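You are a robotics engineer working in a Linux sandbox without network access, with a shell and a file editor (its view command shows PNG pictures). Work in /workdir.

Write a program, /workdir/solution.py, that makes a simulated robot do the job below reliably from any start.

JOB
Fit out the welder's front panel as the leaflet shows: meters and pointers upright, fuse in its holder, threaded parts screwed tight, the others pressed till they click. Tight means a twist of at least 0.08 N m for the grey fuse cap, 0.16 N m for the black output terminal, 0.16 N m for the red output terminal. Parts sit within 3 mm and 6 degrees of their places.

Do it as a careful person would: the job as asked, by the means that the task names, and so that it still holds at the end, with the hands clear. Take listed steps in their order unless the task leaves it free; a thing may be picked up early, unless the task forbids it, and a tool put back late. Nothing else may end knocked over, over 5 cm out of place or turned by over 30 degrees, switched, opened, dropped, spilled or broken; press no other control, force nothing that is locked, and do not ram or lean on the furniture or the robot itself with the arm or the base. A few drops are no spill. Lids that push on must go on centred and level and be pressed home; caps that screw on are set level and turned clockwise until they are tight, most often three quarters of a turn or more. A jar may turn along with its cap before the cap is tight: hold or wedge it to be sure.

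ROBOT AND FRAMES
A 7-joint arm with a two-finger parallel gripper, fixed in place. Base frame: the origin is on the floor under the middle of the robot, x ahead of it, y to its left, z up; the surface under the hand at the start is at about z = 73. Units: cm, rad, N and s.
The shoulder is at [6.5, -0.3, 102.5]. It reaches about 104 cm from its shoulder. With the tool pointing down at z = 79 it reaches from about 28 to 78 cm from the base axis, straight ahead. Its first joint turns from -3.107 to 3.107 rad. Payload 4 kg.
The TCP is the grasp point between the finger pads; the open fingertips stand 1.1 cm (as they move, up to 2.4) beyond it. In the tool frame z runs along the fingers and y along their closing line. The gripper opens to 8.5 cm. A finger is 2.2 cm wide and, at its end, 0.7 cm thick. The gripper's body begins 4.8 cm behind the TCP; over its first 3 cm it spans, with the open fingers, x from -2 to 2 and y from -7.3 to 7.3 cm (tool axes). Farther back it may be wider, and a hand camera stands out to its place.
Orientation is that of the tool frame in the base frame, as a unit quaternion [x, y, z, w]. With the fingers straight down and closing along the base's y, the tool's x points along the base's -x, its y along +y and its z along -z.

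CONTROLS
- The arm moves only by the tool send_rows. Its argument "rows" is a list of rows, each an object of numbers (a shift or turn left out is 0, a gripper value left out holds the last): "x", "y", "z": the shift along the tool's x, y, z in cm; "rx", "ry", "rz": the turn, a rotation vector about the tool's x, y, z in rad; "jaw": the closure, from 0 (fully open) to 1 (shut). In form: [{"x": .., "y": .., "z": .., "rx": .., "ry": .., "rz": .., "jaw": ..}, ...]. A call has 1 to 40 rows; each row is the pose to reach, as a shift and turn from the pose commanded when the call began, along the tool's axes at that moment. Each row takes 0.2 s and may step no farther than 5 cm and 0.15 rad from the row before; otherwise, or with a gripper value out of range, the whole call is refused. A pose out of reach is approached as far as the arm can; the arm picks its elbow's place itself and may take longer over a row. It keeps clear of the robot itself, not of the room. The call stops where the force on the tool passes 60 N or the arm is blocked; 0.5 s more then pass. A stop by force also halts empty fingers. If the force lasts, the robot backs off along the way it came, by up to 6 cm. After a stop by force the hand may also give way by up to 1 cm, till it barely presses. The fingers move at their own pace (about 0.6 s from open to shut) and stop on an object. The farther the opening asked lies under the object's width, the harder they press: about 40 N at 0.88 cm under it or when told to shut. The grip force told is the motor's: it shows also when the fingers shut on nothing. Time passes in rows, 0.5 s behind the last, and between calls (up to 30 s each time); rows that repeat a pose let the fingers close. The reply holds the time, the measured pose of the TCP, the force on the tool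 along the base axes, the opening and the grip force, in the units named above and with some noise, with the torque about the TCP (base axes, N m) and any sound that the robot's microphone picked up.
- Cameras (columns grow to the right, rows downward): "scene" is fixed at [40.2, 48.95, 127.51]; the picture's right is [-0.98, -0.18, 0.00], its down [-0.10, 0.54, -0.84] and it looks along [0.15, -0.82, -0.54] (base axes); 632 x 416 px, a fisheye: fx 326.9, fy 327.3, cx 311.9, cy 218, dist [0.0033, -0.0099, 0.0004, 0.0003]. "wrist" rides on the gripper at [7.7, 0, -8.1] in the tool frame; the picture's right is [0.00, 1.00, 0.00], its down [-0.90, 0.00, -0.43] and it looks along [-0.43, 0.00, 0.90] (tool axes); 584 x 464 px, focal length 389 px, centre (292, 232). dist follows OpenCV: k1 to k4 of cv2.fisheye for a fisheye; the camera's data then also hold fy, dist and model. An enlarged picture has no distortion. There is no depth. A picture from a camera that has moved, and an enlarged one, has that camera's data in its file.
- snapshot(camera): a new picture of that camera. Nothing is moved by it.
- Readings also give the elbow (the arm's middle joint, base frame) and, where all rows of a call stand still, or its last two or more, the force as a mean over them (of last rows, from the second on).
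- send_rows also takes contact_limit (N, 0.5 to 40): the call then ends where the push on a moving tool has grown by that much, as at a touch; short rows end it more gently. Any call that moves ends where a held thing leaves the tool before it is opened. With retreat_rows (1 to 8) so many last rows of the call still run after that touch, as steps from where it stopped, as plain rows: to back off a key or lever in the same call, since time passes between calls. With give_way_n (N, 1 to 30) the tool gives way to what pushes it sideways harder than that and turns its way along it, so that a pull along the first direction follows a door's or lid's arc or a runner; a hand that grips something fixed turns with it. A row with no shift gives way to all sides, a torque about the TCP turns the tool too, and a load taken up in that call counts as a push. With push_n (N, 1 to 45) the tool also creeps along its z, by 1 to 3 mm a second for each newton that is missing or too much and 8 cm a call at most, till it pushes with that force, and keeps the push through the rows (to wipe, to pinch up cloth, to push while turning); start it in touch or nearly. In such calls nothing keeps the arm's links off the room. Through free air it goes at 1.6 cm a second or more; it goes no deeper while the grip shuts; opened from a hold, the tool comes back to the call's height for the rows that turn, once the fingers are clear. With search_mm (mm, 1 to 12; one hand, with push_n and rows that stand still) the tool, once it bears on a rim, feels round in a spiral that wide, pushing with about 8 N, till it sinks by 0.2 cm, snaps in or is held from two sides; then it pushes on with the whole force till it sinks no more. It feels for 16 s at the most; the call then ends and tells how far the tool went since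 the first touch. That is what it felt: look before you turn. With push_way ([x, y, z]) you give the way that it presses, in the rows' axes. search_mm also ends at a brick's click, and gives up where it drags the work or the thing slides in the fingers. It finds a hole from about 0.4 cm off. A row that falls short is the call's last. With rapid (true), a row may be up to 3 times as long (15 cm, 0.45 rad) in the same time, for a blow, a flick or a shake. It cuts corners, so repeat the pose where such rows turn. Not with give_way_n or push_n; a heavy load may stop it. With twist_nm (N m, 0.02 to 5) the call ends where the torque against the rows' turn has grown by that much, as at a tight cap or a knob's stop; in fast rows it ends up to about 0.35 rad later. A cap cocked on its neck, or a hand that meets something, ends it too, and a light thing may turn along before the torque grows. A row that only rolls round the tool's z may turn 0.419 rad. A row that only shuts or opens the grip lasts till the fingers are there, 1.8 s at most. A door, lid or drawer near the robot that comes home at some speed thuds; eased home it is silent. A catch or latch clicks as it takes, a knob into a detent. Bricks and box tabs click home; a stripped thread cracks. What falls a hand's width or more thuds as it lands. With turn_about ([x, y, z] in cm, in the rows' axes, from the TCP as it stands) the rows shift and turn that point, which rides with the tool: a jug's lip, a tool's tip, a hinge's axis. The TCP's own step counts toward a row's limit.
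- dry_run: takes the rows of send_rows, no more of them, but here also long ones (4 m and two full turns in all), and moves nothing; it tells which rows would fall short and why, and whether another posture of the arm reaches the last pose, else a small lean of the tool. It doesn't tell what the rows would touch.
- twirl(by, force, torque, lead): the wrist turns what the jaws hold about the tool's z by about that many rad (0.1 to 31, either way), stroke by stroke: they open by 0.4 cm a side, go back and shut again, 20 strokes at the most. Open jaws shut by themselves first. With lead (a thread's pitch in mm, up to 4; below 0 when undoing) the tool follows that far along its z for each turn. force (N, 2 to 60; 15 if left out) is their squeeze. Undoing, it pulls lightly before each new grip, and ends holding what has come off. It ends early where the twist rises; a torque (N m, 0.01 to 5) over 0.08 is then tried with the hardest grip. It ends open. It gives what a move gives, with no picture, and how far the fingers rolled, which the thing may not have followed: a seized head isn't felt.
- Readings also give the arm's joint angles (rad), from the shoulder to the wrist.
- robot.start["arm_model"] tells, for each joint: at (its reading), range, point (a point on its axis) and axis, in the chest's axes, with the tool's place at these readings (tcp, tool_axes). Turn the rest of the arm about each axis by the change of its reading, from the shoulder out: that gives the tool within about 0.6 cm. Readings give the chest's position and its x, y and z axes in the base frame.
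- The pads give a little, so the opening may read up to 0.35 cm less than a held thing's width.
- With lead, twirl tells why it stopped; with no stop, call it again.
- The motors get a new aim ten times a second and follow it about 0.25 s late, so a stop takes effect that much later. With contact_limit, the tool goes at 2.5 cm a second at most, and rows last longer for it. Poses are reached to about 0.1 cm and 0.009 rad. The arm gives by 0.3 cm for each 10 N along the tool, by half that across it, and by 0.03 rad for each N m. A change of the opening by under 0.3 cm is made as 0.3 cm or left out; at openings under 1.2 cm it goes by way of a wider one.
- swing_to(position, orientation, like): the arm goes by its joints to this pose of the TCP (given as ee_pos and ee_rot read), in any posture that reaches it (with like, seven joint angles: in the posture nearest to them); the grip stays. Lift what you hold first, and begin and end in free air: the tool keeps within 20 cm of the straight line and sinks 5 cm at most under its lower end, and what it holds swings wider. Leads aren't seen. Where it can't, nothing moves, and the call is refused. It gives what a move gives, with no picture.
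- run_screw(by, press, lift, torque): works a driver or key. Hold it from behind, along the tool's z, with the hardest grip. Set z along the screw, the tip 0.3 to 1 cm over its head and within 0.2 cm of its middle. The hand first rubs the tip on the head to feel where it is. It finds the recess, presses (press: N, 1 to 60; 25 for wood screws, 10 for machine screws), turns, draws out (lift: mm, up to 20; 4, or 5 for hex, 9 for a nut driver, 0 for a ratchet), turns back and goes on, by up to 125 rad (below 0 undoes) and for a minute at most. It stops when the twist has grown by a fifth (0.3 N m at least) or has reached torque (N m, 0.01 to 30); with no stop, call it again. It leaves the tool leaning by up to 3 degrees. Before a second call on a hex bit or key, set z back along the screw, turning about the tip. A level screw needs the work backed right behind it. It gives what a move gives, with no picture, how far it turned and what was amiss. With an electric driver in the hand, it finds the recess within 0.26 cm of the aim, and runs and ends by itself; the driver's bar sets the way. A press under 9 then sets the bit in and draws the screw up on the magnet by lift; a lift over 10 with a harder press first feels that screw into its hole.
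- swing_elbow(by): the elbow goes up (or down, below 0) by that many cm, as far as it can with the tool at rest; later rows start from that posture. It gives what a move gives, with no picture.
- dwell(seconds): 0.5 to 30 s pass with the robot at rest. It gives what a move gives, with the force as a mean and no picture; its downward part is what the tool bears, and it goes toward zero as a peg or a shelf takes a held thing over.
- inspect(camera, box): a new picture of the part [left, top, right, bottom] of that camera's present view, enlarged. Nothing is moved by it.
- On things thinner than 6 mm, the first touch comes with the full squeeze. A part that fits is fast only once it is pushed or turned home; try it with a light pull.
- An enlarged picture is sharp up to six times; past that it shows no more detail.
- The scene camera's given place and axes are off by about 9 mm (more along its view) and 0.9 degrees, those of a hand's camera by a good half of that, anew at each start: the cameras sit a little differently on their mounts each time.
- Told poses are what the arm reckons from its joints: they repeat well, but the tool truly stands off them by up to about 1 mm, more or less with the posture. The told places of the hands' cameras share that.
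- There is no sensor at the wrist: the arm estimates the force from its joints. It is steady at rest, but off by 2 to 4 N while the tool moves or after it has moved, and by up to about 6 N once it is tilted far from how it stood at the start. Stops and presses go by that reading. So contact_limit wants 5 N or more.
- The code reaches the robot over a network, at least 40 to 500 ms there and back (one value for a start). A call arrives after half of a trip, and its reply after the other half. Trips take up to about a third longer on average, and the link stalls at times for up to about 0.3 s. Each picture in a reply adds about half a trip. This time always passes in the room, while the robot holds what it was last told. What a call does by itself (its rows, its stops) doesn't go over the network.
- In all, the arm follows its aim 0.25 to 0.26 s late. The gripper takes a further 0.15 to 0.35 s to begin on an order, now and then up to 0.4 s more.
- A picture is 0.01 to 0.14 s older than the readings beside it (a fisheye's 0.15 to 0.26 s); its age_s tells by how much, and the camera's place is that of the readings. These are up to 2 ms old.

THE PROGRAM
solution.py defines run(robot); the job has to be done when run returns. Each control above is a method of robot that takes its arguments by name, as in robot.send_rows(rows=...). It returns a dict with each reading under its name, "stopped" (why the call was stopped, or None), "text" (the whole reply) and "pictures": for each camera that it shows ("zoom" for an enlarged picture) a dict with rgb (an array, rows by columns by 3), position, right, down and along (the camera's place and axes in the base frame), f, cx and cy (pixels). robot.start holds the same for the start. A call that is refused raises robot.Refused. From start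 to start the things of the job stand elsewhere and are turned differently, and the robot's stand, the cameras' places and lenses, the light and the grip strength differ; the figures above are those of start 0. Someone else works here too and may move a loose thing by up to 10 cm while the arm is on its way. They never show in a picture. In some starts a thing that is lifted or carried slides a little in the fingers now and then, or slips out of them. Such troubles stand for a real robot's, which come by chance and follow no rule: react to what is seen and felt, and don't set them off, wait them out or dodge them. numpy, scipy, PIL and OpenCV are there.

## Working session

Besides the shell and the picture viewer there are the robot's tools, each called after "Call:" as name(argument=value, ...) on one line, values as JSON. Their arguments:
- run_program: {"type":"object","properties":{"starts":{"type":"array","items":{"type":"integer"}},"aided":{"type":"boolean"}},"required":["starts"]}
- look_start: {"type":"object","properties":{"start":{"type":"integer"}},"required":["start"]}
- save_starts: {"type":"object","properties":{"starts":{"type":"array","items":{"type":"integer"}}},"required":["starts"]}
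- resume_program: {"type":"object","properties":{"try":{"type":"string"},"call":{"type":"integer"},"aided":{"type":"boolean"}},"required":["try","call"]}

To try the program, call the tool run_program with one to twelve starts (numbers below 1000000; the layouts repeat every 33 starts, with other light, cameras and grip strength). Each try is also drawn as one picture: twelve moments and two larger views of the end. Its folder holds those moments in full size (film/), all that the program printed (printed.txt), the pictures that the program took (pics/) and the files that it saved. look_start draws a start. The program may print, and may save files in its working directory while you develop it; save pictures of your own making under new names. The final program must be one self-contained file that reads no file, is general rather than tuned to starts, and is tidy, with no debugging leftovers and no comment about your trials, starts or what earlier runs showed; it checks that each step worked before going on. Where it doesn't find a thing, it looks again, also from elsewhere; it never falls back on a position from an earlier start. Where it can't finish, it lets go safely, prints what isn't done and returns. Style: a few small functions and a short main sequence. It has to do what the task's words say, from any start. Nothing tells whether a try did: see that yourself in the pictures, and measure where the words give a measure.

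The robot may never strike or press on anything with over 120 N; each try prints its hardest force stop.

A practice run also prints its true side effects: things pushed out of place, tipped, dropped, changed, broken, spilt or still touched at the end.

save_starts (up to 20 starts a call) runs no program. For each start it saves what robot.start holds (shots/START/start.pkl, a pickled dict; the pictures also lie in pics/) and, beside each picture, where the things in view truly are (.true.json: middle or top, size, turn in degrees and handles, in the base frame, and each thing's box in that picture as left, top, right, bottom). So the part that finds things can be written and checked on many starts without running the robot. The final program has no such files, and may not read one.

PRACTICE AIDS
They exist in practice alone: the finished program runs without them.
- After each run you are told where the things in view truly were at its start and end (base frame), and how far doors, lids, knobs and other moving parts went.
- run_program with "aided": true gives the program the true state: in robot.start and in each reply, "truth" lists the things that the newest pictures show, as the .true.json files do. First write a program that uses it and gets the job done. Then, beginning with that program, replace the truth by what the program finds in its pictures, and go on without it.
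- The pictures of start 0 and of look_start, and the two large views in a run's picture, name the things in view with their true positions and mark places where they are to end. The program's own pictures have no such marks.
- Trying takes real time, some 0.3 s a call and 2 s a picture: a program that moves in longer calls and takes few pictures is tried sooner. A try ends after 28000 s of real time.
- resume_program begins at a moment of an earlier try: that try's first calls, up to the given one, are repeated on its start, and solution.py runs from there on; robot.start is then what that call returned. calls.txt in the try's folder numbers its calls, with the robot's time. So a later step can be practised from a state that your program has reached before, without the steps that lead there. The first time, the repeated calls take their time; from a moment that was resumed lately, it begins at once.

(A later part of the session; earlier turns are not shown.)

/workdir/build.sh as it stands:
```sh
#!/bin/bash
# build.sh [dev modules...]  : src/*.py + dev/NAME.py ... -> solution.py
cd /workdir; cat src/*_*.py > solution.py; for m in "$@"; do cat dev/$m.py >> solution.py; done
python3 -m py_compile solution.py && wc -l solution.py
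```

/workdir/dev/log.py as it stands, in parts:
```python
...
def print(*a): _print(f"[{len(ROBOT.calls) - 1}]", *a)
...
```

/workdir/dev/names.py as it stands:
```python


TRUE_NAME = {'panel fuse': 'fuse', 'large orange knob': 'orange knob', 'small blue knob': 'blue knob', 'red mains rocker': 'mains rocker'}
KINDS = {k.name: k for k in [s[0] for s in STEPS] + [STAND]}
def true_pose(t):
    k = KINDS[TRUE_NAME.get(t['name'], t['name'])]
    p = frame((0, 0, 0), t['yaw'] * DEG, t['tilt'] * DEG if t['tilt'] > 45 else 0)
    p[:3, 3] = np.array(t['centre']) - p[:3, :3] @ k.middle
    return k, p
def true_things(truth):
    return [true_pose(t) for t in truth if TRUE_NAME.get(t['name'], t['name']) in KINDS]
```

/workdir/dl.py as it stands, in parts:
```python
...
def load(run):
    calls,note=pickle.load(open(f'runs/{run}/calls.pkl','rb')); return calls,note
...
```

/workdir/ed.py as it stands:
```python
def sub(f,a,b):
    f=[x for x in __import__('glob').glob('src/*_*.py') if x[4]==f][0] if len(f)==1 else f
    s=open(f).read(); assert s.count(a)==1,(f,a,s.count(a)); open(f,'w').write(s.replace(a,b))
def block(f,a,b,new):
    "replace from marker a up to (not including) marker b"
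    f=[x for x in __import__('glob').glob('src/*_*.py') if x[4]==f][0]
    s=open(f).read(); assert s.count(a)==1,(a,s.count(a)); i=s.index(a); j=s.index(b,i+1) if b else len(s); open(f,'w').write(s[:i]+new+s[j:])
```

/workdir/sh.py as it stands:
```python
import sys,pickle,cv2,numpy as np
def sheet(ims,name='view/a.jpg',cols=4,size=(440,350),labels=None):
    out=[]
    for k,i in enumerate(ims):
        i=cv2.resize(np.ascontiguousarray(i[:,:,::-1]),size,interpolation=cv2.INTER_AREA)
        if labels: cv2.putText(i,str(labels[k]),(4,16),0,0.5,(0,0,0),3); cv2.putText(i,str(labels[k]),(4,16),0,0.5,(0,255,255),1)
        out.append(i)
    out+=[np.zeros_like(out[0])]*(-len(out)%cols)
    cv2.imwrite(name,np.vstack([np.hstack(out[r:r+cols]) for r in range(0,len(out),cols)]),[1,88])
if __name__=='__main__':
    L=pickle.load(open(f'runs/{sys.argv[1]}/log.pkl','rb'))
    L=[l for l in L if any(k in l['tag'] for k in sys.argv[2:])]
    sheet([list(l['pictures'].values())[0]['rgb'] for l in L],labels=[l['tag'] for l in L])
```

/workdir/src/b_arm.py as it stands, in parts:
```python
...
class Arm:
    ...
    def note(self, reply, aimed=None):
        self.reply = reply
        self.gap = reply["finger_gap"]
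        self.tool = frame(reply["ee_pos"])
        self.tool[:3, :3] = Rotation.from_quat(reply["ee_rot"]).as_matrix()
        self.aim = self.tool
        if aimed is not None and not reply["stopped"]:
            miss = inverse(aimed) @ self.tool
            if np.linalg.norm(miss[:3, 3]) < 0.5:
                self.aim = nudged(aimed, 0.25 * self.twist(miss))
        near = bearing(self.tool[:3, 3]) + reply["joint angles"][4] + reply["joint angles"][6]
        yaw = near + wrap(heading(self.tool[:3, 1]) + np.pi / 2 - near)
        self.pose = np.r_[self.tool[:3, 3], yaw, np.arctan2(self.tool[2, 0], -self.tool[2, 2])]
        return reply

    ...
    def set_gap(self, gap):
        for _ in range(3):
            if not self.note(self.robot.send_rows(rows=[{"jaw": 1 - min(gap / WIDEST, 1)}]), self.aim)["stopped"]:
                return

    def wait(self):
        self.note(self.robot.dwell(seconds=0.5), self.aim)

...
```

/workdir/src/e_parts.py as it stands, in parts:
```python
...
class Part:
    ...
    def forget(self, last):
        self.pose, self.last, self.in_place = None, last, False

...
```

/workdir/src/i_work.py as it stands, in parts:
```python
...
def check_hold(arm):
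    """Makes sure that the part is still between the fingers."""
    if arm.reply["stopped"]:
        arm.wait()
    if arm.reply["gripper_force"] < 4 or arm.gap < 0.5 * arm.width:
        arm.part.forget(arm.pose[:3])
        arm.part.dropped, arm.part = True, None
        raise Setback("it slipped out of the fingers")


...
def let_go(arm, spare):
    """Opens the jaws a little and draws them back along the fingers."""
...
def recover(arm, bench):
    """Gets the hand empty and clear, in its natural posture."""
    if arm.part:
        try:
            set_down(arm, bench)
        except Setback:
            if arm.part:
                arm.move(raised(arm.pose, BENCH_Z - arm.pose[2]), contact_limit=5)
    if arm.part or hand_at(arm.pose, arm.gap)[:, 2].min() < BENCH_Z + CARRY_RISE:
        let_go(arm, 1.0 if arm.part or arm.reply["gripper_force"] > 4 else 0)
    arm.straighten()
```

Call:
run_program(starts=[50,102,103,104,105,106,107,108,109,110,111,128], aided=true)

```text
start 50: the program ran to its end; ended at 943 s after 358 calls; force stops 0; side effects: none; picture: runs/028_start50/film.png
truly, at the start (base frame, cm): panel fuse middle [49.3, 40.1, 74.9], turned -121.0 degrees; square ammeter middle [66.7, 47.9, 74.5], turned -179.0 degrees; round voltmeter middle [50.9, 5.5, 74.5], turned -76.0 degrees; green pilot light middle [64.9, -1.1, 74.1], turned 106.0 degrees; yellow pilot light middle [57.7, 52.9, 74.1], turned -64.0 degrees; red pilot light middle [71.7, 43.1, 74.1], turned 78.0 degrees; large orange knob middle [62.3, 6.1, 74.0], turned -150.0 degrees; small blue knob middle [49.4, -1.4, 74.0], turned -60.0 degrees; small blue knob middle [60.3, 13.3, 74.0], turned 178.0 degrees; red mains rocker middle [37.4, 36.6, 74.5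], turned -163.0 degrees; remote receptacle middle [55.5, 45.0, 74.3], turned 132.0 degrees; grey fuse cap middle [71.5, 11.4, 74.3], turned 52.0 degrees; black output terminal middle [36.2, 28.6, 74.6], turned 180.0 degrees; red output terminal middle [42.0, 5.1, 74.6], turned 6.0 degrees; fuse stand middle [42.0, 47.5, 73.8], turned -90.0 degrees
truly, at the end (base frame, cm): square ammeter middle [64.7, 32.1, 76.7], turned -90.0 degrees; round voltmeter middle [64.7, 22.9, 76.7], turned -90.0 degrees; green pilot light middle [59.9, 32.1, 77.2], turned -178.0 degrees; yellow pilot light middle [59.9, 27.5, 77.2], turned -112.0 degrees; red pilot light middle [59.9, 22.9, 77.2], turned 56.0 degrees; large orange knob middle [54.3, 27.5, 78.2], turned -90.0 degrees; small blue knob middle [54.3, 20.7, 78.2], turned -90.0 degrees; small blue knob middle [54.3, 34.3, 78.2], turned -90.0 degrees; red mains rocker middle [49.3, 33.9, 76.9], turned -90.0 degrees; remote receptacle middle [49.3, 21.1, 77.0], turned 131.0 degrees; grey fuse cap middle [49.1, 27.5, 78.3], turned 55.0 degrees; black output terminal middle [44.4, 32.5, 77.0], turned 166.0 degrees; red output terminal middle [44.4, 22.5, 77.0], turned 54.0 degrees; panel leaflet middle [86.3, 16.5, 86.3], turned -90.0 degrees; fuse stand middle [42.0, 47.5, 73.8], turned -90.0 degrees
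[358] real 611 cpu 76

start 102: the program ran to its end; ended at 983 s after 370 calls; force stops 0; side effects: none; picture: runs/028_start102/film.png
truly, at the start (base frame, cm): panel fuse middle [68.7, -31.1, 74.9], turned 2.0 degrees; square ammeter middle [75.8, -23.1, 74.5], turned 36.0 degrees; round voltmeter middle [28.6, -48.9, 74.5], turned 67.0 degrees; green pilot light middle [39.2, -56.3, 74.1], turned -176.0 degrees; yellow pilot light middle [75.3, -6.6, 74.1], turned -57.0 degrees; red pilot light middle [66.6, -7.0, 74.1], turned -113.0 degrees; large orange knob middle [39.2, -44.7, 74.0], turned -36.0 degrees; small blue knob middle [29.9, -22.6, 74.0], turned -23.0 degrees; small blue knob middle [23.6, -29.7, 74.0], turned -160.0 degrees; red mains rocker middle [72.6, -14.2, 74.5], turned 76.0 degrees; remote receptacle middle [63.3, -14.0, 74.3], turned -27.0 degrees; grey fuse cap middle [19.0, -33.7, 74.3], turned 95.0 degrees; black output terminal middle [35.8, -12.2, 74.6], turned -178.0 degrees; red output terminal middle [29.7, -38.0, 74.6], turned 67.0 degrees; fuse stand middle [52.7, -6.7, 73.8], turned -135.0 degrees
truly, at the end (base frame, cm): square ammeter middle [57.8, -33.6, 76.8], turned -136.0 degrees; round voltmeter middle [51.3, -40.2, 76.7], turned -134.0 degrees; green pilot light middle [54.5, -30.3, 77.2], turned 137.0 degrees; yellow pilot light middle [51.2, -33.5, 77.2], turned 146.0 degrees; red pilot light middle [47.9, -36.8, 77.2], turned 118.0 degrees; large orange knob middle [47.2, -29.5, 78.2], turned -135.0 degrees; small blue knob middle [42.4, -34.4, 78.2], turned -134.0 degrees; small blue knob middle [52.0, -24.7, 78.2], turned -135.0 degrees; red mains rocker middle [48.2, -21.5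, 76.9], turned -135.0 degrees; remote receptacle middle [39.2, -30.5, 76.9], turned -27.0 degrees; grey fuse cap middle [43.6, -25.9, 78.3], turned 98.0 degrees; black output terminal middle [43.8, -19.0, 77.0], turned -177.0 degrees; red output terminal middle [36.7, -26.1, 77.0], turned 52.0 degrees; panel leaflet middle [64.6, -59.1, 86.3], turned -134.0 degrees
[370] real 647 cpu 91

start 103: the program ran to its end; ended at 1058 s after 369 calls; force stops 0; side effects: none; picture: runs/028_start103/film.png
truly, at the start (base frame, cm): panel fuse middle [51.7, 27.8, 74.9], turned 78.0 degrees; square ammeter middle [58.5, 39.5, 74.5], turned 4.0 degrees; round voltmeter middle [51.9, -2.6, 74.5], turned -85.0 degrees; green pilot light middle [75.4, -15.6, 74.1], turned -131.0 degrees; yellow pilot light middle [81.1, 45.0, 74.1], turned 157.0 degrees; red pilot light middle [49.0, 48.2, 74.1], turned -39.0 degrees; large orange knob middle [52.8, -10.4, 74.0], turned 80.0 degrees; small blue knob middle [62.0, -15.2, 74.0], turned -46.0 degrees; small blue knob middle [41.8, 13.3, 74.0], turned -62.0 degrees; red mains rocker middle [60.9, 31.1, 74.5], turned -48.0 degrees; remote receptacle middle [55.1, 31.7, 74.3], turned -77.0 degrees; grey fuse cap middle [47.1, -9.3, 74.3], turned 145.0 degrees; black output terminal middle [49.8, 42.5, 74.6], turned -171.0 degrees; red output terminal middle [60.0, -6.0, 74.6], turned -137.0 degrees; fuse stand middle [47.0, 32.5, 73.8], turned -90.0 degrees
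truly, at the end (base frame, cm): square ammeter middle [69.7, 17.1, 76.8], turned -90.0 degrees; round voltmeter middle [69.7, 7.9, 76.7], turned -90.0 degrees; green pilot light middle [64.9, 17.1, 77.2], turned -176.0 degrees; yellow pilot light middle [64.9, 12.5, 77.2], turned -84.0 degrees; red pilot light middle [64.9, 7.9, 77.2], turned 178.0 degrees; large orange knob middle [59.3, 12.5, 78.2], turned -89.0 degrees; small blue knob middle [59.3, 19.3, 78.2], turned -90.0 degrees; small blue knob middle [59.3, 5.7, 78.2], turned -90.0 degrees; red mains rocker middle [54.3, 18.9, 76.9], turned -90.0 degrees; remote receptacle middle [54.3, 6.1, 76.9], turned -76.0 degrees; grey fuse cap middle [54.1, 12.5, 78.3], turned 145.0 degrees; black output terminal middle [49.4, 17.5, 77.0], turned -170.0 degrees; red output terminal middle [49.4, 7.5, 77.0], turned -152.0 degrees; fuse stand middle [47.0, 32.5, 73.8], turned -90.0 degrees; panel leaflet middle [93.1, 9.0, 86.3], turned -103.0 degrees
truly, parts that move: meter welder power switch turns from 0 (shut) to 60 (open) degrees: -0 at the start, -0 to -0 on the way, -0 at the end; meter welder current dial turns from 0 (shut) to 240 (open) degrees: 0 at the start, 0 to 0 on the way, 0 at the end
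[182] yellow pilot light: it does not show between the fingers
[369] real 640 cpu 78

start 104: the program ran to its end; ended at 409 s after 149 calls; force stops 0; side effects: panel out black on the floor; picture: runs/028_start104/film.png
truly, at the start (base frame, cm): panel fuse middle [38.1, 42.9, 74.9], turned 46.0 degrees; square ammeter middle [20.2, 56.2, 74.5], turned -4.0 degrees; round voltmeter middle [69.1, 22.9, 74.5], turned 77.0 degrees; green pilot light middle [73.9, 12.2, 74.1], turned 179.0 degrees; yellow pilot light middle [29.5, 39.1, 74.1], turned -17.0 degrees; red pilot light middle [32.6, 22.0, 74.1], turned 158.0 degrees; large orange knob middle [53.1, 12.6, 74.0], turned -118.0 degrees; small blue knob middle [37.8, 14.2, 74.0], turned -93.0 degrees; small blue knob middle [66.8, 13.8, 74.0], turned 150.0 degrees; red mains rocker middle [24.3, 45.2, 74.5], turned 122.0 degrees; remote receptacle middle [20.4, 42.3, 74.3], turned -141.0 degrees; grey fuse cap middle [60.5, 17.2, 74.3], turned -109.0 degrees; black output terminal middle [42.5, 63.1, 74.6], turned -79.0 degrees; red output terminal middle [58.7, 7.8, 74.6], turned -83.0 degrees; fuse stand middle [24.4, 35.0, 73.8], turned -45.0 degrees; panel leaflet middle [72.6, 45.2, 86.3], turned -51.0 degrees
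truly, at the end (base frame, cm): square ammeter middle [20.2, 56.2, 74.5], turned -4.0 degrees; round voltmeter middle [69.1, 22.9, 74.5], turned 77.0 degrees; green pilot light middle [73.9, 12.2, 74.1], turned 179.0 degrees; yellow pilot light middle [29.5, 39.1, 74.1], turned -17.0 degrees; red pilot light middle [32.6, 22.0, 74.1], turned 158.0 degrees; large orange knob middle [53.1, 12.6, 74.0], turned -118.0 degrees; small blue knob middle [37.8, 14.2, 74.0], turned -93.0 degrees; small blue knob middle [66.8, 13.8, 74.0], turned 150.0 degrees; red mains rocker middle [23.4, 45.3, 74.5], turned 117.0 degrees; remote receptacle middle [20.4, 42.3, 74.3], turned -141.0 degrees; grey fuse cap middle [43.6, 25.9, 78.3], turned -107.0 degrees; red output terminal middle [58.7, 7.8, 74.6], turned -83.0 degrees; fuse stand middle [24.3, 33.2, 73.8], turned -44.0 degrees; panel leaflet middle [72.6, 45.2, 86.3], turned -51.0 degrees
[79] black output terminal: it slipped out of the fingers
[149] the black output terminal is nowhere to be seen
[149] Not fitted: black output terminal, red output terminal, square ammeter, round voltmeter, green pilot light, yellow pilot light, red pilot light, remote receptacle, mains rocker, blue knob, orange knob, blue knob
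[149] real 418 cpu 131

start 105: the program ran to its end; ended at 1044 s after 406 calls; force stops 0; side effects: none; picture: runs/028_start105/film.png
truly, at the start (base frame, cm): panel fuse middle [48.2, 24.0, 74.9], turned 120.0 degrees; square ammeter middle [70.4, 38.1, 74.5], turned 73.0 degrees; round voltmeter middle [67.8, -9.7, 74.5], turned 158.0 degrees; green pilot light middle [61.4, 0.2, 74.1], turned -155.0 degrees; yellow pilot light middle [80.8, 35.5, 74.1], turned 116.0 degrees; red pilot light middle [64.1, 31.3, 74.1], turned -62.0 degrees; large orange knob middle [53.5, -6.5, 74.0], turned -92.0 degrees; small blue knob middle [53.9, 0.4, 74.0], turned 79.0 degrees; small blue knob middle [69.0, 3.2, 74.0], turned 129.0 degrees; red mains rocker middle [54.9, 47.9, 74.5], turned 157.0 degrees; remote receptacle middle [59.3, 37.0, 74.3], turned 129.0 degrees; grey fuse cap middle [45.0, 9.4, 74.3], turned 107.0 degrees; black output terminal middle [46.4, 17.5, 74.6], turned 106.0 degrees; red output terminal middle [48.3, 3.4, 74.6], turned 102.0 degrees; fuse stand middle [52.0, 37.5, 73.8], turned -90.0 degrees
truly, at the end (base frame, cm): square ammeter middle [74.7, 22.1, 76.7], turned -90.0 degrees; round voltmeter middle [74.7, 12.9, 76.7], turned -90.0 degrees; green pilot light middle [69.9, 22.1, 77.2], turned -143.0 degrees; yellow pilot light middle [69.9, 17.5, 77.2], turned -114.0 degrees; red pilot light middle [69.9, 12.9, 77.2], turned -146.0 degrees; large orange knob middle [64.3, 17.5, 78.2], turned -90.0 degrees; small blue knob middle [64.3, 10.7, 78.2], turned -89.0 degrees; small blue knob middle [64.3, 24.3, 78.2], turned -91.0 degrees; red mains rocker middle [59.3, 23.9, 76.9], turned -90.0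 degrees; remote receptacle middle [59.3, 11.1, 76.9], turned 129.0 degrees; grey fuse cap middle [59.1, 17.5, 78.3], turned 110.0 degrees; black output terminal middle [54.4, 22.5, 77.0], turned 153.0 degrees; red output terminal middle [54.4, 12.5, 77.0], turned 149.0 degrees; fuse stand middle [52.0, 37.5, 73.8], turned -90.0 degrees; panel leaflet middle [97.2, 7.2, 86.3], turned -94.0 degrees
[76] black output terminal: it does not show between the fingers
[406] real 649 cpu 86

start 106: the program ran to its end; ended at 1165 s after 461 calls; force stops 0; side effects: none; picture: runs/028_start106/film.png
truly, at the start (base frame, cm): square ammeter middle [61.9, 19.3, 74.5], turned -99.0 degrees; round voltmeter middle [50.2, -25.7, 74.5], turned -7.0 degrees; green pilot light middle [41.2, -19.6, 74.1], turned 97.0 degrees; red pilot light middle [43.7, 29.2, 74.1], turned -163.0 degrees; large orange knob middle [35.7, -2.2, 74.0], turned 175.0 degrees; small blue knob middle [46.0, -19.7, 74.0], turned -77.0 degrees; small blue knob middle [36.4, -12.4, 74.0], turned 137.0 degrees; red mains rocker middle [73.3, 32.2, 74.5], turned 98.0 degrees; remote receptacle middle [37.1, 17.3, 74.3], turned -52.0 degrees; grey fuse cap middle [46.8, -13.5, 74.3], turned -135.0 degrees; black output terminal middle [80.1, 33.6, 74.6], turned -51.0 degrees; red output terminal middle [61.9, -16.1, 74.6], turned -51.0 degrees; panel leaflet middle [85.4, -2.7, 86.3], turned -91.0 degrees
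truly, at the end (base frame, cm): square ammeter middle [64.7, 7.1, 76.7], turned -90.0 degrees; round voltmeter middle [64.7, -2.1, 76.7], turned -89.0 degrees; green pilot light middle [59.9, 7.1, 77.2], turned -166.0 degrees; yellow pilot light middle [59.9, 2.5, 77.2], turned 175.0 degrees; red pilot light middle [59.9, -2.1, 77.2], turned 155.0 degrees; large orange knob middle [54.3, 2.5, 78.2], turned -90.0 degrees; small blue knob middle [54.3, -4.3, 78.2], turned -90.0 degrees; small blue knob middle [54.3, 9.3, 78.2], turned -90.0 degrees; red mains rocker middle [49.3, 8.9, 76.9], turned -90.0 degrees; remote receptacle middle [49.3, -3.9, 76.9], turned -55.0 degrees; grey fuse cap middle [49.1, 2.5, 78.3], turned -133.0 degrees; black output terminal middle [44.4, 7.5, 77.0], turned 10.0 degrees; red output terminal middle [44.4, -2.5, 77.0], turned -35.0 degrees; panel leaflet middle [85.4, -2.7, 86.3], turned -91.0 degrees; fuse stand middle [49.0, 23.6, 73.8], turned -115.0 degrees
[128] red output terminal: it slipped out of the fingers
[461] real 709 cpu 95

start 107: the program ran to its end; ended at 1078 s after 369 calls; force stops 0; side effects: none; picture: runs/028_start107/film.png
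truly, at the start (base frame, cm): panel fuse middle [53.2, 26.4, 74.9], turned 134.0 degrees; square ammeter middle [66.4, 34.3, 74.5], turned -136.0 degrees; round voltmeter middle [64.6, -13.9, 74.5], turned 105.0 degrees; green pilot light middle [56.9, -7.1, 74.1], turned -94.0 degrees; yellow pilot light middle [69.4, 21.0, 74.1], turned -33.0 degrees; red pilot light middle [63.0, 25.8, 74.1], turned -55.0 degrees; large orange knob middle [55.4, -18.2, 74.0], turned 149.0 degrees; small blue knob middle [48.5, -9.7, 74.0], turned 126.0 degrees; small blue knob middle [38.7, -16.9, 74.0], turned -88.0 degrees; red mains rocker middle [37.0, 11.6, 74.5], turned -71.0 degrees; remote receptacle middle [53.4, 20.5, 74.3], turned 150.0 degrees; grey fuse cap middle [47.0, -16.3, 74.3], turned -27.0 degrees; black output terminal middle [45.4, 37.0, 74.6], turned -93.0 degrees; red output terminal middle [39.1, 5.1, 74.6], turned -112.0 degrees; fuse stand middle [42.0, 27.5, 73.8], turned -90.0 degrees
truly, at the end (base frame, cm): square ammeter middle [64.7, 12.1, 76.7], turned -90.0 degrees; round voltmeter middle [64.7, 2.9, 76.7], turned -88.0 degrees; green pilot light middle [59.9, 12.1, 77.2], turned 178.0 degrees; yellow pilot light middle [59.9, 7.5, 77.2], turned -161.0 degrees; red pilot light middle [59.9, 2.9, 77.2], turned 153.0 degrees; large orange knob middle [54.3, 7.5, 78.2], turned -90.0 degrees; small blue knob middle [54.3, 14.3, 78.2], turned -91.0 degrees; small blue knob middle [54.3, 0.7, 78.2], turned -89.0 degrees; red mains rocker middle [49.3, 13.9, 76.9], turned -90.0 degrees; remote receptacle middle [49.3, 1.1, 76.9], turned 59.0 degrees; grey fuse cap middle [49.1, 7.5, 78.3], turned -23.0 degrees; black output terminal middle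 [44.4, 12.5, 77.0], turned -122.0 degrees; red output terminal middle [44.4, 2.5, 77.0], turned -65.0 degrees; fuse stand middle [42.0, 27.5, 73.8], turned -90.0 degrees; panel leaflet middle [88.1, -0.7, 86.3], turned -97.0 degrees
[199] yellow pilot light: it does not show between the fingers
[369] real 645 cpu 81

start 108: the program ran to its end; ended at 1071 s after 371 calls; force stops 0; side effects: none; picture: runs/028_start108/film.png
truly, at the start (base frame, cm): panel fuse middle [41.1, -7.4, 74.9], turned -75.0 degrees; square ammeter middle [62.1, 41.6, 74.5], turned 157.0 degrees; round voltmeter middle [55.5, -12.5, 74.5], turned 44.0 degrees; green pilot light middle [63.2, -13.6, 74.1], turned -6.0 degrees; yellow pilot light middle [71.5, 29.4, 74.1], turned 43.0 degrees; red pilot light middle [75.3, 39.3, 74.1], turned -49.0 degrees; large orange knob middle [45.9, -19.8, 74.0], turned -85.0 degrees; small blue knob middle [47.1, -7.7, 74.0], turned -107.0 degrees; small blue knob middle [63.1, -9.0, 74.0], turned 74.0 degrees; red mains rocker middle [61.9, 33.9, 74.5], turned -100.0 degrees; remote receptacle middle [35.6, 13.8, 74.3], turned -129.0 degrees; grey fuse cap middle [51.6, -24.5, 74.3], turned -178.0 degrees; black output terminal middle [57.7, 25.4, 74.6], turned 169.0 degrees; red output terminal middle [71.6, -13.6, 74.6], turned 172.0 degrees; fuse stand middle [42.0, 27.5, 73.8], turned -90.0 degrees
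truly, at the end (base frame, cm): square ammeter middle [64.7, 12.1, 76.7], turned -90.0 degrees; round voltmeter middle [64.7, 2.9, 76.7], turned -89.0 degrees; green pilot light middle [59.9, 12.1, 77.2], turned -158.0 degrees; yellow pilot light middle [59.9, 7.5, 77.2], turned -94.0 degrees; red pilot light middle [59.9, 2.9, 77.2], turned 167.0 degrees; large orange knob middle [54.3, 7.5, 78.2], turned -91.0 degrees; small blue knob middle [54.3, 0.7, 78.2], turned -90.0 degrees; small blue knob middle [54.3, 14.3, 78.2], turned -90.0 degrees; red mains rocker middle [49.3, 13.9, 76.9], turned -89.0 degrees; remote receptacle middle [49.3, 1.1, 76.9], turned -127.0 degrees; grey fuse cap middle [49.1, 7.5, 78.3], turned -174.0 degrees; black output terminal middle [44.4, 12.5, 77.0], turned 139.0 degrees; red output terminal middle [44.4, 2.5, 77.0], turned 156.0 degrees; fuse stand middle [42.0, 27.5, 73.8], turned -90.0 degrees; panel leaflet middle [87.6, 7.6, 86.3], turned -92.0 degrees
[371] real 666 cpu 78

start 109: the program ran to its end; ended at 903 s after 341 calls; force stops 0; side effects: none; picture: runs/028_start109/film.png
truly, at the start (base frame, cm): panel fuse middle [46.9, 38.5, 74.9], turned 23.0 degrees; square ammeter middle [37.6, 34.5, 74.5], turned -18.0 degrees; round voltmeter middle [74.4, 16.7, 74.5], turned -60.0 degrees; green pilot light middle [71.1, -4.7, 74.1], turned -107.0 degrees; yellow pilot light middle [47.8, 55.2, 74.1], turned -68.0 degrees; red pilot light middle [48.5, 45.8, 74.1], turned -121.0 degrees; large orange knob middle [62.9, 7.7, 74.0], turned 125.0 degrees; small blue knob middle [63.3, -1.7, 74.0], turned -162.0 degrees; small blue knob middle [48.8, 2.9, 74.0], turned -33.0 degrees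; red mains rocker middle [42.1, 48.8, 74.5], turned -147.0 degrees; remote receptacle middle [29.5, 38.9, 74.3], turned 58.0 degrees; grey fuse cap middle [69.1, 1.6, 74.3], turned 148.0 degrees; black output terminal middle [53.8, 49.5, 74.6], turned -123.0 degrees; red output terminal middle [45.3, 8.4, 74.6], turned -156.0 degrees; fuse stand middle [31.5, 27.9, 73.8], turned -45.0 degrees
truly, at the end (base frame, cm): square ammeter middle [58.4, 33.1, 76.7], turned -45.0 degrees; round voltmeter middle [64.9, 26.6, 76.7], turned -45.0 degrees; green pilot light middle [55.0, 29.7, 77.2], turned -152.0 degrees; yellow pilot light middle [58.3, 26.4, 77.2], turned -171.0 degrees; red pilot light middle [61.5, 23.2, 77.2], turned -162.0 degrees; large orange knob middle [54.3, 22.5, 78.2], turned -45.0 degrees; small blue knob middle [49.5, 27.3, 78.2], turned -45.0 degrees; small blue knob middle [59.1, 17.7, 78.2], turned -45.0 degrees; red mains rocker middle [46.2, 23.5, 76.9], turned -45.0 degrees; remote receptacle middle [55.3, 14.4, 77.0], turned 59.0 degrees; grey fuse cap middle [50.6, 18.8, 78.3], turned 150.0 degrees; black output terminal middle [43.8, 19.0, 77.0], turned -123.0 degrees; red output terminal middle [50.8, 12.0, 77.0], turned -109.0 degrees; fuse stand middle [31.5, 27.9, 73.8], turned -45.0 degrees; panel leaflet middle [81.7, 45.4, 86.3], turned -43.0 degrees
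[341] real 624 cpu 83

start 110: the program ran to its end; ended at 1119 s after 446 calls; force stops 0; side effects: none; picture: runs/028_start110/film.png
truly, at the start (base frame, cm): panel fuse middle [38.6, 32.0, 74.9], turned 143.0 degrees; square ammeter middle [24.1, 56.8, 74.5], turned -152.0 degrees; round voltmeter middle [76.4, 34.9, 74.5], turned 57.0 degrees; green pilot light middle [69.8, 14.3, 74.1], turned -139.0 degrees; yellow pilot light middle [53.1, 63.4, 74.1], turned -171.0 degrees; red pilot light middle [35.3, 37.6, 74.1], turned 89.0 degrees; large orange knob middle [62.8, 22.5, 74.0], turned 60.0 degrees; small blue knob middle [61.3, 9.0, 74.0], turned 33.0 degrees; small blue knob middle [75.4, 20.0, 74.0], turned 160.0 degrees; red mains rocker middle [26.2, 46.2, 74.5], turned 99.0 degrees; remote receptacle middle [35.4, 50.4, 74.3], turned -51.0 degrees; grey fuse cap middle [58.3, 14.9, 74.3], turned 6.0 degrees; black output terminal middle [40.2, 58.0, 74.6], turned 80.0 degrees; red output terminal middle [71.1, 24.8, 74.6], turned 100.0 degrees; fuse stand middle [31.5, 42.1, 73.8], turned -45.0 degrees
truly, at the end (base frame, cm): square ammeter middle [58.4, 47.2, 76.7], turned -45.0 degrees; round voltmeter middle [64.9, 40.7, 76.7], turned -45.0 degrees; green pilot light middle [55.0, 43.8, 77.2], turned -145.0 degrees; yellow pilot light middle [58.3, 40.6, 77.2], turned -82.0 degrees; red pilot light middle [61.5, 37.3, 77.2], turned 96.0 degrees; large orange knob middle [54.3, 36.6, 78.2], turned -45.0 degrees; small blue knob middle [59.1, 31.8, 78.2], turned -45.0 degrees; small blue knob middle [49.5, 41.4, 78.2], turned -44.0 degrees; red mains rocker middle [46.2, 37.6, 76.9], turned -45.0 degrees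; remote receptacle middle [55.3, 28.6, 76.9], turned -52.0 degrees; grey fuse cap middle [50.6, 33.0, 78.3], turned 4.0 degrees; black output terminal middle [43.8, 33.2, 77.0], turned -130.0 degrees; red output terminal middle [50.8, 26.1, 77.0], turned 100.0 degrees; fuse stand middle [31.5, 42.1, 73.8], turned -45.0 degrees; panel leaflet middle [83.2, 55.8, 86.3], turned -40.0 degrees
[61] grey fuse cap: it does not show between the fingers
[93] black output terminal: it slipped out of the fingers
[204] round voltmeter: it slipped out of the fingers
[218] round voltmeter: it sits badly in the fingers
[335] red pilot light: it slipped out of the fingers
[446] real 694 cpu 96

start 111: the program ran to its end; ended at 945 s after 399 calls; force stops 0; side effects: none; picture: runs/028_start111/film.png
truly, at the start (base frame, cm): square ammeter middle [56.2, 44.1, 74.5], turned 110.0 degrees; round voltmeter middle [33.8, -10.4, 74.5], turned -47.0 degrees; green pilot light middle [70.7, -15.8, 74.1], turned 90.0 degrees; yellow pilot light middle [68.8, 50.6, 74.1], turned -74.0 degrees; red pilot light middle [50.4, 34.7, 74.1], turned -74.0 degrees; large orange knob middle [45.2, -13.2, 74.0], turned -28.0 degrees; small blue knob middle [44.2, -6.6, 74.0], turned 165.0 degrees; small blue knob middle [31.7, 12.0, 74.0], turned -11.0 degrees; red mains rocker middle [64.2, 33.5, 74.5], turned 140.0 degrees; remote receptacle middle [35.9, 40.0, 74.3], turned 173.0 degrees; grey fuse cap middle [31.9, -3.4, 74.3], turned 112.0 degrees; black output terminal middle [64.3, 39.7, 74.6], turned -86.0 degrees; red output terminal middle [29.9, -18.4, 74.6], turned -37.0 degrees
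truly, at the end (base frame, cm): square ammeter middle [59.7, 17.1, 76.7], turned -89.0 degrees; round voltmeter middle [59.7, 7.9, 76.7], turned -89.0 degrees; green pilot light middle [54.9, 17.1, 77.2], turned 162.0 degrees; yellow pilot light middle [54.9, 12.5, 77.2], turned -145.0 degrees; red pilot light middle [54.9, 7.9, 77.2], turned 155.0 degrees; large orange knob middle [49.3, 12.5, 78.2], turned -90.0 degrees; small blue knob middle [49.3, 19.3, 78.2], turned -89.0 degrees; small blue knob middle [49.3, 5.7, 78.2], turned -91.0 degrees; red mains rocker middle [44.3, 18.9, 76.9], turned -89.0 degrees; remote receptacle middle [44.3, 6.1, 76.9], turned 114.0 degrees; grey fuse cap middle [44.1, 12.5, 78.3], turned 114.0 degrees; black output terminal middle [39.4, 17.5, 77.0], turned -74.0 degrees; red output terminal middle [39.4, 7.5, 77.0], turned -37.0 degrees; panel leaflet middle [80.8, 10.1, 86.3], turned -85.0 degrees; fuse stand middle [37.0, 32.5, 73.8], turned -90.0 degrees
[76] black output terminal: it does not show between the fingers
[399] real 604 cpu 86

start 128: the program ran to its end; ended at 965 s after 389 calls; force stops 0; side effects: none; picture: runs/028_start128/film.png
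truly, at the start (base frame, cm): panel fuse middle [47.8, 21.0, 74.9], turned -35.0 degrees; square ammeter middle [70.4, 26.6, 74.5], turned -11.0 degrees; round voltmeter middle [69.2, -12.0, 74.5], turned 174.0 degrees; green pilot light middle [49.5, -17.4, 74.1], turned -114.0 degrees; yellow pilot light middle [54.5, 34.4, 74.1], turned 83.0 degrees; red pilot light middle [75.0, 36.1, 74.1], turned -117.0 degrees; large orange knob middle [61.8, -17.5, 74.0], turned 87.0 degrees; small blue knob middle [48.5, -7.8, 74.0], turned 134.0 degrees; small blue knob middle [72.2, -19.8, 74.0], turned 175.0 degrees; red mains rocker middle [47.0, 13.5, 74.5], turned 121.0 degrees; remote receptacle middle [93.0, 39.7, 74.3], turned 64.0 degrees; grey fuse cap middle [47.5, -3.1, 74.3], turned 8.0 degrees; black output terminal middle [62.1, 31.3, 74.6], turned 86.0 degrees; red output terminal middle [59.6, -9.5, 74.6], turned -138.0 degrees
truly, at the end (base frame, cm): square ammeter middle [74.7, 12.1, 76.7], turned -90.0 degrees; round voltmeter middle [74.7, 2.9, 76.7], turned -89.0 degrees; green pilot light middle [69.9, 12.1, 77.2], turned 175.0 degrees; yellow pilot light middle [69.9, 7.5, 77.2], turned 173.0 degrees; red pilot light middle [69.9, 2.9, 77.2], turned 176.0 degrees; large orange knob middle [64.3, 7.5, 78.2], turned -90.0 degrees; small blue knob middle [64.3, 0.7, 78.2], turned -91.0 degrees; small blue knob middle [64.3, 14.3, 78.2], turned -90.0 degrees; red mains rocker middle [59.3, 13.9, 76.9], turned -90.0 degrees; remote receptacle middle [59.3, 1.1, 76.9], turned 5.0 degrees; grey fuse cap middle [59.1, 7.5, 78.3], turned 8.0 degrees; black output terminal middle [54.4, 12.5, 77.0], turned 120.0 degrees; red output terminal middle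 [54.4, 2.5, 77.0], turned -138.0 degrees; panel leaflet middle [93.5, -3.3, 86.3], turned -91.0 degrees; fuse stand middle [52.0, 27.5, 73.8], turned -90.0 degrees
truly, parts that move: meter welder current dial turns from 0 (shut) to 240 (open) degrees: 0 at the start, 0 to 0 on the way, 0 at the end
[79] black output terminal: it does not show between the fingers
[311] mains rocker: it sits badly in the fingers
[389] real 619 cpu 80
```

```bash
cd /workdir && export OMP_NUM_THREADS=1 && cat tr.py && python3 tr.py 028_start104 70 84 && python3 - <<'E'
from dl import *
calls,note=load('028_start104')
for i in range(72,90):
    r=calls[i][2]
    print(i,calls[i][0],r.get('time_s'),[(t['centre'],t['tilt']) for t in r.get('truth',[]) if 'black' in t['name']], [l for l in r.get('text','').split('\n') if 'heard' in l or 'stopped' in l])
calls,note=load('028_start106')
last=None
for i,c in enumerate(calls):
    s=[(t['centre'],t.get('yaw')) for t in c[2].get('truth',[]) if 'stand' in t['name']]
    if s and s!=last: print(i,c[3],c[2].get('time_s'),c[2].get('ee_pos'),s); last=s
E
```

```text
"trace: tr.py run first last"
from dl import *
WID=int(os.environ.get('W',34)); run=sys.argv[1]; calls,note=load(run); a=int(sys.argv[2]); b=int(sys.argv[3])
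for i,c in enumerate(calls):
    if not a<=i<=b: continue
    n,kw,r,tag=c; part=tag.split('|')[0]
    tr=[t for t in r.get('truth',[]) if TRUE_NAME.get(t['name'],t['name'])==part]
    if 'ee_pos' in r and tr and len(tr)>1: tr.sort(key=lambda t:np.linalg.norm(np.array(t['centre'])-r['ee_pos']))
    tr=f"T{tr[0]['centre']} {tr[0]['yaw']:.0f} {tr[0]['tilt']}" if tr else ''
    s=''
    if 'ee_pos' in r:
        R=Rotation.from_quat(r['ee_rot']).as_matrix(); yaw=wrap(heading(R[:,1])+np.pi/2)/DEG; tilt=np.arctan2(R[2,0],-R[2,2])/DEG
        ex=[l.replace('the tool went since the first touch','went').replace('stopped in row','stop')[:WID] for l in r['text'].split('\n') if any(k in l for k in('heard','stopped','touch','rolled','short'))]
        s=f"t{r['time_s']:.0f} {np.round(r['ee_pos'],2).tolist()} y{yaw:.0f} t{tilt:.0f} g{r['finger_gap']:.2f} Fz{r['wrist_force'][2]:.0f} {' '.join(ex)}"
        if len(sys.argv)>4: s+=' q'+str(np.round(r['joint angles'],1).tolist())
    if n!='snapshot': print(i,(tag+'|').split('|')[1].split('<')[0] if not (tag+'|').split('|')[1].startswith('travel') else tag.split('|')[1].split('<')[1],s.replace(', ',' '),tr.replace(', ',' '),r.get('refused',''))
    for m in note:
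        if m[1]==i and m[0]=='choose_grip' and m[2][2]: g=m[2][2]; print('   grip',g['pose'][:3].round(2),(g['pose'][3:]/DEG).round(),round(g['width'],2),g['end_tilt'] and round(g['end_tilt']/DEG))
   grip [42.05 62.97 76.7 ] [15. 20.] 3.84 20
71 aim_at t197 [39.63 62.21 84.23] y15 t20 g8.50 Fz1  T[42.5 63.1 74.6] -79 0 
   grip [42.14 63.   76.7 ] [15. 20.] 3.84 20
73 take t202 [40.56 62.54 81.4] y15 t20 g5.47 Fz-1  T[42.5 63.1 74.6] -79 0 
74 take t205 [42.2 63.02 76.66] y15 t20 g5.47 Fz2  T[42.5 63.1 74.6] -79 0 
76 set_gap t207 [42.24 63.03 76.68] y15 t20 g3.82 Fz2  T[42.6 63.2 74.6] -79 1 
77 lift t208 [42.28 62.98 83.79] y15 t20 g3.82 Fz-3  T[42.6 63.1 81.7] -79 1 
78 set_down t211 [35.48 55.15 80.77] y62 t20 g3.82 Fz-1  T[35.6 55.5 78.7] -32 1 
79 set_down t212 [35.4 55.15 78.53] y62 t20 g3.74 Fz-0  T[35.6 55.5 75.7] -36 1 
80 let_go t213 [34.81 53.98 82.18] y62 t20 g3.56 Fz0 stop 2: the held thing left the to T[35.0 54.4 78.2] -38 0 
81 straighten t214 [34.75 53.97 97.17] y62 t20 g3.56 Fz-2  T[34.9 54.3 93.2] -38 0 
82 straighten t216 [28.66 42.44 108.07] y62 t0 g8.53 Fz-1 heard: thud T[15.3 27.2 66.4] -23 40 
83 straighten t218 [28.59 42.39 108.0] y62 t-0 g8.53 Fz-0 heard: thud T[14.8 31.6 1.6] -68 180 
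84 search t219 [33.72 52.05 94.41] y62 t25 g8.53 Fz1  T[14.8 31.6 1.6] -68 180 
72 snapshot None [([42.5, 63.1, 74.6], 0)] []
73 send_rows 202.3 [([42.5, 63.1, 74.6], 0)] []
74 send_rows 205.1 [([42.5, 63.1, 74.6], 0)] []
75 snapshot None [([42.5, 63.1, 74.6], 0)] []
76 send_rows 206.9 [([42.6, 63.2, 74.6], 1)] []
77 send_rows 208.2 [([42.6, 63.1, 81.7], 1)] []
78 send_rows 210.8 [([35.6, 55.5, 78.7], 1)] []
79 send_rows 211.9 [([35.6, 55.5, 75.7], 1)] []
80 send_rows 212.9 [([35.0, 54.4, 78.2], 0)] ['stopped in row 2: the held thing left the tool; the commanded pose is now the measured one']
81 send_rows 214.4 [([34.9, 54.3, 93.2], 0)] []
82 send_rows 216.1 [([15.3, 27.2, 66.4], 40)] ['heard: thud']
83 swing_to 217.5 [([14.8, 31.6, 1.6], 180)] ['heard: thud']
84 send_rows 219.4 [([14.8, 31.6, 1.6], 180)] []
85 snapshot None [([14.8, 31.6, 1.6], 180)] []
86 send_rows 224.4 [([14.8, 31.6, 1.6], 180)] []
87 snapshot None [([14.8, 31.6, 1.6], 180)] []
88 send_rows 228.4 [([14.8, 31.6, 1.6], 180)] []
89 snapshot None [([14.8, 31.6, 1.6], 180)] []
12 |look_round<survey 26.2 [72.52, 4.16, 105.4] [([49.0, 23.6, 73.8], -115.0)]
```

```bash
cd /workdir && export OMP_NUM_THREADS=1 && cat > t50.py <<'E'
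"all real slips: readings round the moment at which the program noticed"
from dl import *
import re
for d in sorted(glob.glob('runs/0[12]*_start*')):
    run=d[5:]
    if run<'014' or run[:3] in('020','021','022','023','027') or not os.path.exists(d+'/calls.pkl'): continue
    txt=open(d+'/printed.txt').read()
    if 'DROPPED' in txt: continue
    ks=[(int(m[1]),m[2]) for m in re.finditer(r'\[(\d+)\] (.*): it slipped',txt)]
    if not ks: continue
    calls,note=load(run)
    for k,name in ks:
        out=[]
        for i in range(k-2,k+3):
            r=calls[i][2]
            if 'ee_pos' not in r: continue
            tr=[t for t in r.get('truth',[]) if TRUE_NAME.get(t['name'],t['name'])==name]
            tr.sort(key=lambda t:np.linalg.norm(np.array(t['centre'])-r['ee_pos']))
            out.append(f"{'*' if i==k else ''}{calls[i][3].split('|')[1].split('<')[0][:6]} g{r['finger_gap']:.2f} F{r['gripper_force']:.0f}{' L' if 'left the' in r['text'] else ''} z{r['ee_pos'][2]:.0f}/{tr[0]['centre'][2] if tr else '-'}")
        print(run,name[:9],' | '.join(out))
E
python3 t50.py
```

```text
014_start3 round vol set_ga g5.20 F16 z77/74.5 | lift g4.83 F0 L z84/75.5 | *check_ g4.92 F0 z84/75.4 | travel g8.51 F0 z94/75.4
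014_start3 green pil set_ga g2.00 F25 z77/74.4 | lift g1.89 F0 L z84/74.5 | *check_ g1.89 F0 z84/74.1 | raise_ g1.89 F0 z84/74.1 | travel g8.51 F0 z94/74.1
016_start22 grey fuse lift g2.44 F19 z83/81.5 | travel g2.16 F1 L z80/74.7 | *check_ g2.20 F0 z80/74.3 | let_go g2.20 F0 z88/74.3 | travel g8.52 F0 z94/74.3
016_start29 green pil set_ga g2.00 F16 z77/74.4 | lift g1.85 F0 L z81/74.4 | *check_ g1.89 F0 z81/74.4 | let_go g1.89 F0 z89/74.4 | raise_ g1.89 F0 z89/74.4
016_start29 mains roc lift g3.29 F17 z84/81.8 | travel g3.29 F17 z81/78.4 | *set_do g3.26 F0 z79/74.5 | let_go g2.85 F0 L z80/74.5 | travel g8.47 F0 z94/74.5
016_start29 mains roc set_ga g3.33 F18 z77/74.5 | lift g2.85 F0 L z84/74.5 | *check_ g2.85 F0 z84/74.5 | travel g8.47 F0 z94/74.5
017_start29 remote re set_ga g2.77 F17 z77/74.3 | lift g2.48 F0 L z84/74.3 | *check_ g2.48 F0 z84/74.3 | raise_ g2.48 F0 z84/74.3 | travel g8.47 F0 z94/74.3
017_start29 remote re lift g2.81 F17 z84/81.4 | travel g2.41 F0 L z84/74.3 | *check_ g2.41 F0 z84/74.3 | travel g8.51 F0 z94/74.3
017_start3 square am set_ga g5.59 F21 z77/74.5 | lift g5.20 F0 L z84/74.7 | *check_ g5.20 F0 z84/74.5 | travel g8.51 F0 z94/74.5
018_start10 remote re set_ga g2.76 F20 z77/74.3 | lift g2.39 F0 L z84/74.4 | *wait g2.39 F0 z84/74.3 | travel g8.51 F0 z94/74.3
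018_start10 remote re set_ga g2.76 F18 z76/74.3 | lift g2.48 F0 L z83/74.4 | *wait g2.48 F0 z83/74.3 | travel g8.51 F0 z94/74.3
018_start8 black out set_ga g3.71 F17 z77/74.6 | lift g3.49 F0 L z84/74.7 | *wait g3.49 F0 z85/74.7 | travel g8.51 F0 z94/74.7
019_start19 red pilot set_ga g2.00 F25 z77/74.4 | lift g1.52 F0 L z84/74.6 | *wait g1.47 F0 z84/74.1 | straig g1.47 F0 z99/74.1 | straig g8.48 F0 z108/74.1
019_start19 red pilot set_ga g1.95 F22 z77/74.4 | lift g1.52 F0 L z84/74.2 | *wait g1.52 F0 z84/74.1 | straig g1.52 F0 z99/74.1 | straig g8.51 F0 z108/74.1
019_start19 red pilot lift g2.08 F20 z84/81.6 | travel g1.84 F0 L z84/74.1 | *wait g1.84 F0 z84/74.1 | straig g1.84 F0 z99/74.1 | straig g8.51 F0 z108/74.1
019_start6 red pilot set_do g2.65 F16 z77/76.0 | set_do g2.24 F23 z75/74.1 | *wait g2.60 F0 z75/74.1 | let_go g2.60 F0 z83/74.1 | straig g2.60 F0 z98/74.1
019_start9 green pil lift g2.81 F16 z83/81.4 | travel g2.48 F0 L z81/74.4 | *wait g2.48 F0 z81/74.1 | let_go g2.48 F0 z89/74.1 | straig g2.48 F0 z102/74.1
019_start9 red pilot travel g2.83 F21 z80/78.2 | set_do g2.52 F0 L z78/74.1 | *wait g2.52 F0 z78/74.1 | let_go g2.52 F0 z85/74.1 | straig g2.52 F0 z100/74.1
024_start21 black out set_ga g3.82 F20 z77/74.6 | lift g3.35 F0 L z84/74.9 | *wait g3.53 F0 z84/74.6 | straig g3.53 F0 z99/74.6 | straig g8.53 F0 z108/74.6
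025_start1 black out set_ga g3.77 F18 z77/74.6 | lift g3.51 F0 L z84/74.7 | *wait g3.51 F0 z84/74.7 | straig g3.51 F0 z99/74.7 | straig g8.51 F0 z108/74.7
025_start13 red pilot lift g2.16 F19 z83/81.4 | travel g1.92 F1 L z80/74.6 | *wait g1.87 F0 z80/74.1 | let_go g1.87 F0 L z83/74.1 | straig g1.87 F0 z98/74.1
025_start13 mains roc lift g2.60 F19 z85/81.8 | travel g2.13 F0 L z84/74.5 | *wait g2.13 F0 z84/74.5 | straig g2.13 F0 z99/74.5 | straig g8.53 F0 z108/74.5
025_start16 square am set_ga g5.59 F19 z77/74.5 | lift g5.21 F0 L z84/74.5 | *wait g5.21 F0 z84/74.5 | straig g5.21 F0 z99/74.5 | straig g8.52 F0 z108/74.5
025_start16 yellow pi lift g2.88 F19 z83/81.3 | travel g2.64 F0 L z83/74.1 | *wait g2.64 F0 z83/74.1 | straig g2.64 F0 z98/74.1 | straig g8.52 F0 z108/74.1
025_start16 red pilot set_ga g2.11 F17 z77/74.4 | lift g1.80 F0 L z84/74.3 | *wait g1.80 F0 z84/74.1 | straig g1.80 F0 z99/74.1 | straig g8.52 F0 z108/74.1
025_start23 mains roc lift g3.29 F23 z84/81.8 | travel g2.79 F0 L z84/74.4 | *wait g2.79 F0 z85/74.2 | straig g2.79 F0 z100/74.2 | straig g8.51 F0 z108/74.2
025_start31 remote re set_ga g2.76 F17 z77/74.3 | lift g2.40 F0 L z84/74.3 | *wait g2.40 F0 z84/74.3 | straig g2.40 F0 z99/74.3 | straig g8.53 F0 z108/74.3
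026_start18 round vol set_ga g5.17 F17 z77/74.5 | lift g4.81 F0 L z84/74.5 | *wait g4.81 F0 z84/74.5 | straig g4.81 F0 z99/74.5 | straig g8.51 F0 z108/74.5
026_start21 yellow pi set_do g2.63 F19 z78/76.0 | set_do g3.13 F0 z76/74.1 | *wait g2.45 F0 z76/74.1 | let_go g2.45 F0 z82/74.1 | straig g2.45 F0 z97/74.1
026_start21 mains roc lift g3.28 F20 z84/81.7 | travel g2.84 F0 L z84/74.5 | *wait g2.84 F0 z84/74.5 | straig g2.84 F0 z99/74.5 | straig g8.53 F0 z108/74.5
028_start104 black out lift g3.82 F19 z84/81.7 | travel g3.82 F19 z81/78.7 | *set_do g3.74 F0 z79/75.7 | let_go g3.56 F5 L z82/78.2 | straig g3.56 F5 z97/93.2
028_start106 red outpu set_ga g3.81 F16 z77/74.6 | lift g3.48 F0 L z84/74.9 | *wait g3.52 F0 z84/74.6 | straig g3.48 F0 L z87/74.6 | straig g8.51 F0 z108/74.6
028_start110 black out set_ga g3.74 F18 z77/74.6 | lift g3.13 F0 L z84/75.2 | *wait g3.49 F0 z84/74.6 | straig g3.49 F0 z99/74.6 | straig g8.53 F0 z108/74.6
028_start110 round vol lift g5.15 F18 z84/81.7 | travel g4.75 F0 L z84/74.8 | *wait g4.75 F0 z84/74.8 | straig g4.75 F0 z99/74.8 | straig g8.53 F0 z108/74.8
028_start110 red pilot lift g2.02 F19 z84/81.6 | travel g1.37 F0 L z84/74.4 | *wait g1.55 F0 z84/74.4 | straig g1.55 F0 z99/74.4 | straig g8.53 F0 z108/74.4
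```

```bash
cd /workdir && export OMP_NUM_THREADS=1 && cat > e.py <<'E'
from ed import *
sub('i','''    """Makes sure that the part is still between the fingers."""
    if arm.reply["stopped"]:
        arm.wait()
    if arm.reply["gripper_force"] < 4 or arm.gap < 0.5 * arm.width:
        arm.part.forget(arm.pose[:3])
''','''    """Makes sure that the part is still held; if not, opens the jaws so that it cannot be dragged along."""
    if arm.reply["stopped"] or not arm.grips:
        arm.wait()
    if not arm.grips or arm.gap < 0.5 * arm.width:
        arm.set_gap(arm.width + 0.8)
        arm.part.forget(arm.pose[:3])
''')
sub('i','''let_go(arm, 1.0 if arm.part or arm.reply["gripper_force"] > 4 else 0)''','''let_go(arm, 1.0 if arm.part or arm.grips else 0)''')
sub('b','''        self.gap = reply["finger_gap"]
''','''        self.gap, self.grips = reply["finger_gap"], reply["gripper_force"] > 4
''')
E
python3 e.py && ./build.sh log && cat > t51.py <<'E'
"grip force while holding: low readings, and slides"
from dl import *
n=0
for d in sorted(glob.glob('runs/02[4568]*_start*')):
    run=d[5:]; calls,note=load(run)
    for i,c in enumerate(calls):
        w=c[3].split('|')[-1]; r=c[2]
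        if 'ee_pos' in r and any(k in w for k in('lift','set_down','line_up','insert','is_fast')) and not any(k in w for k in('let_go','wait','check_hold')):
            n+=1
            if 1.5<r['gripper_force']<11: print(run,i,c[3],r['finger_gap'],r['gripper_force'],r['stopped'])
print(n)
E
python3 t51.py
```

```text
1504 solution.py
3253
```

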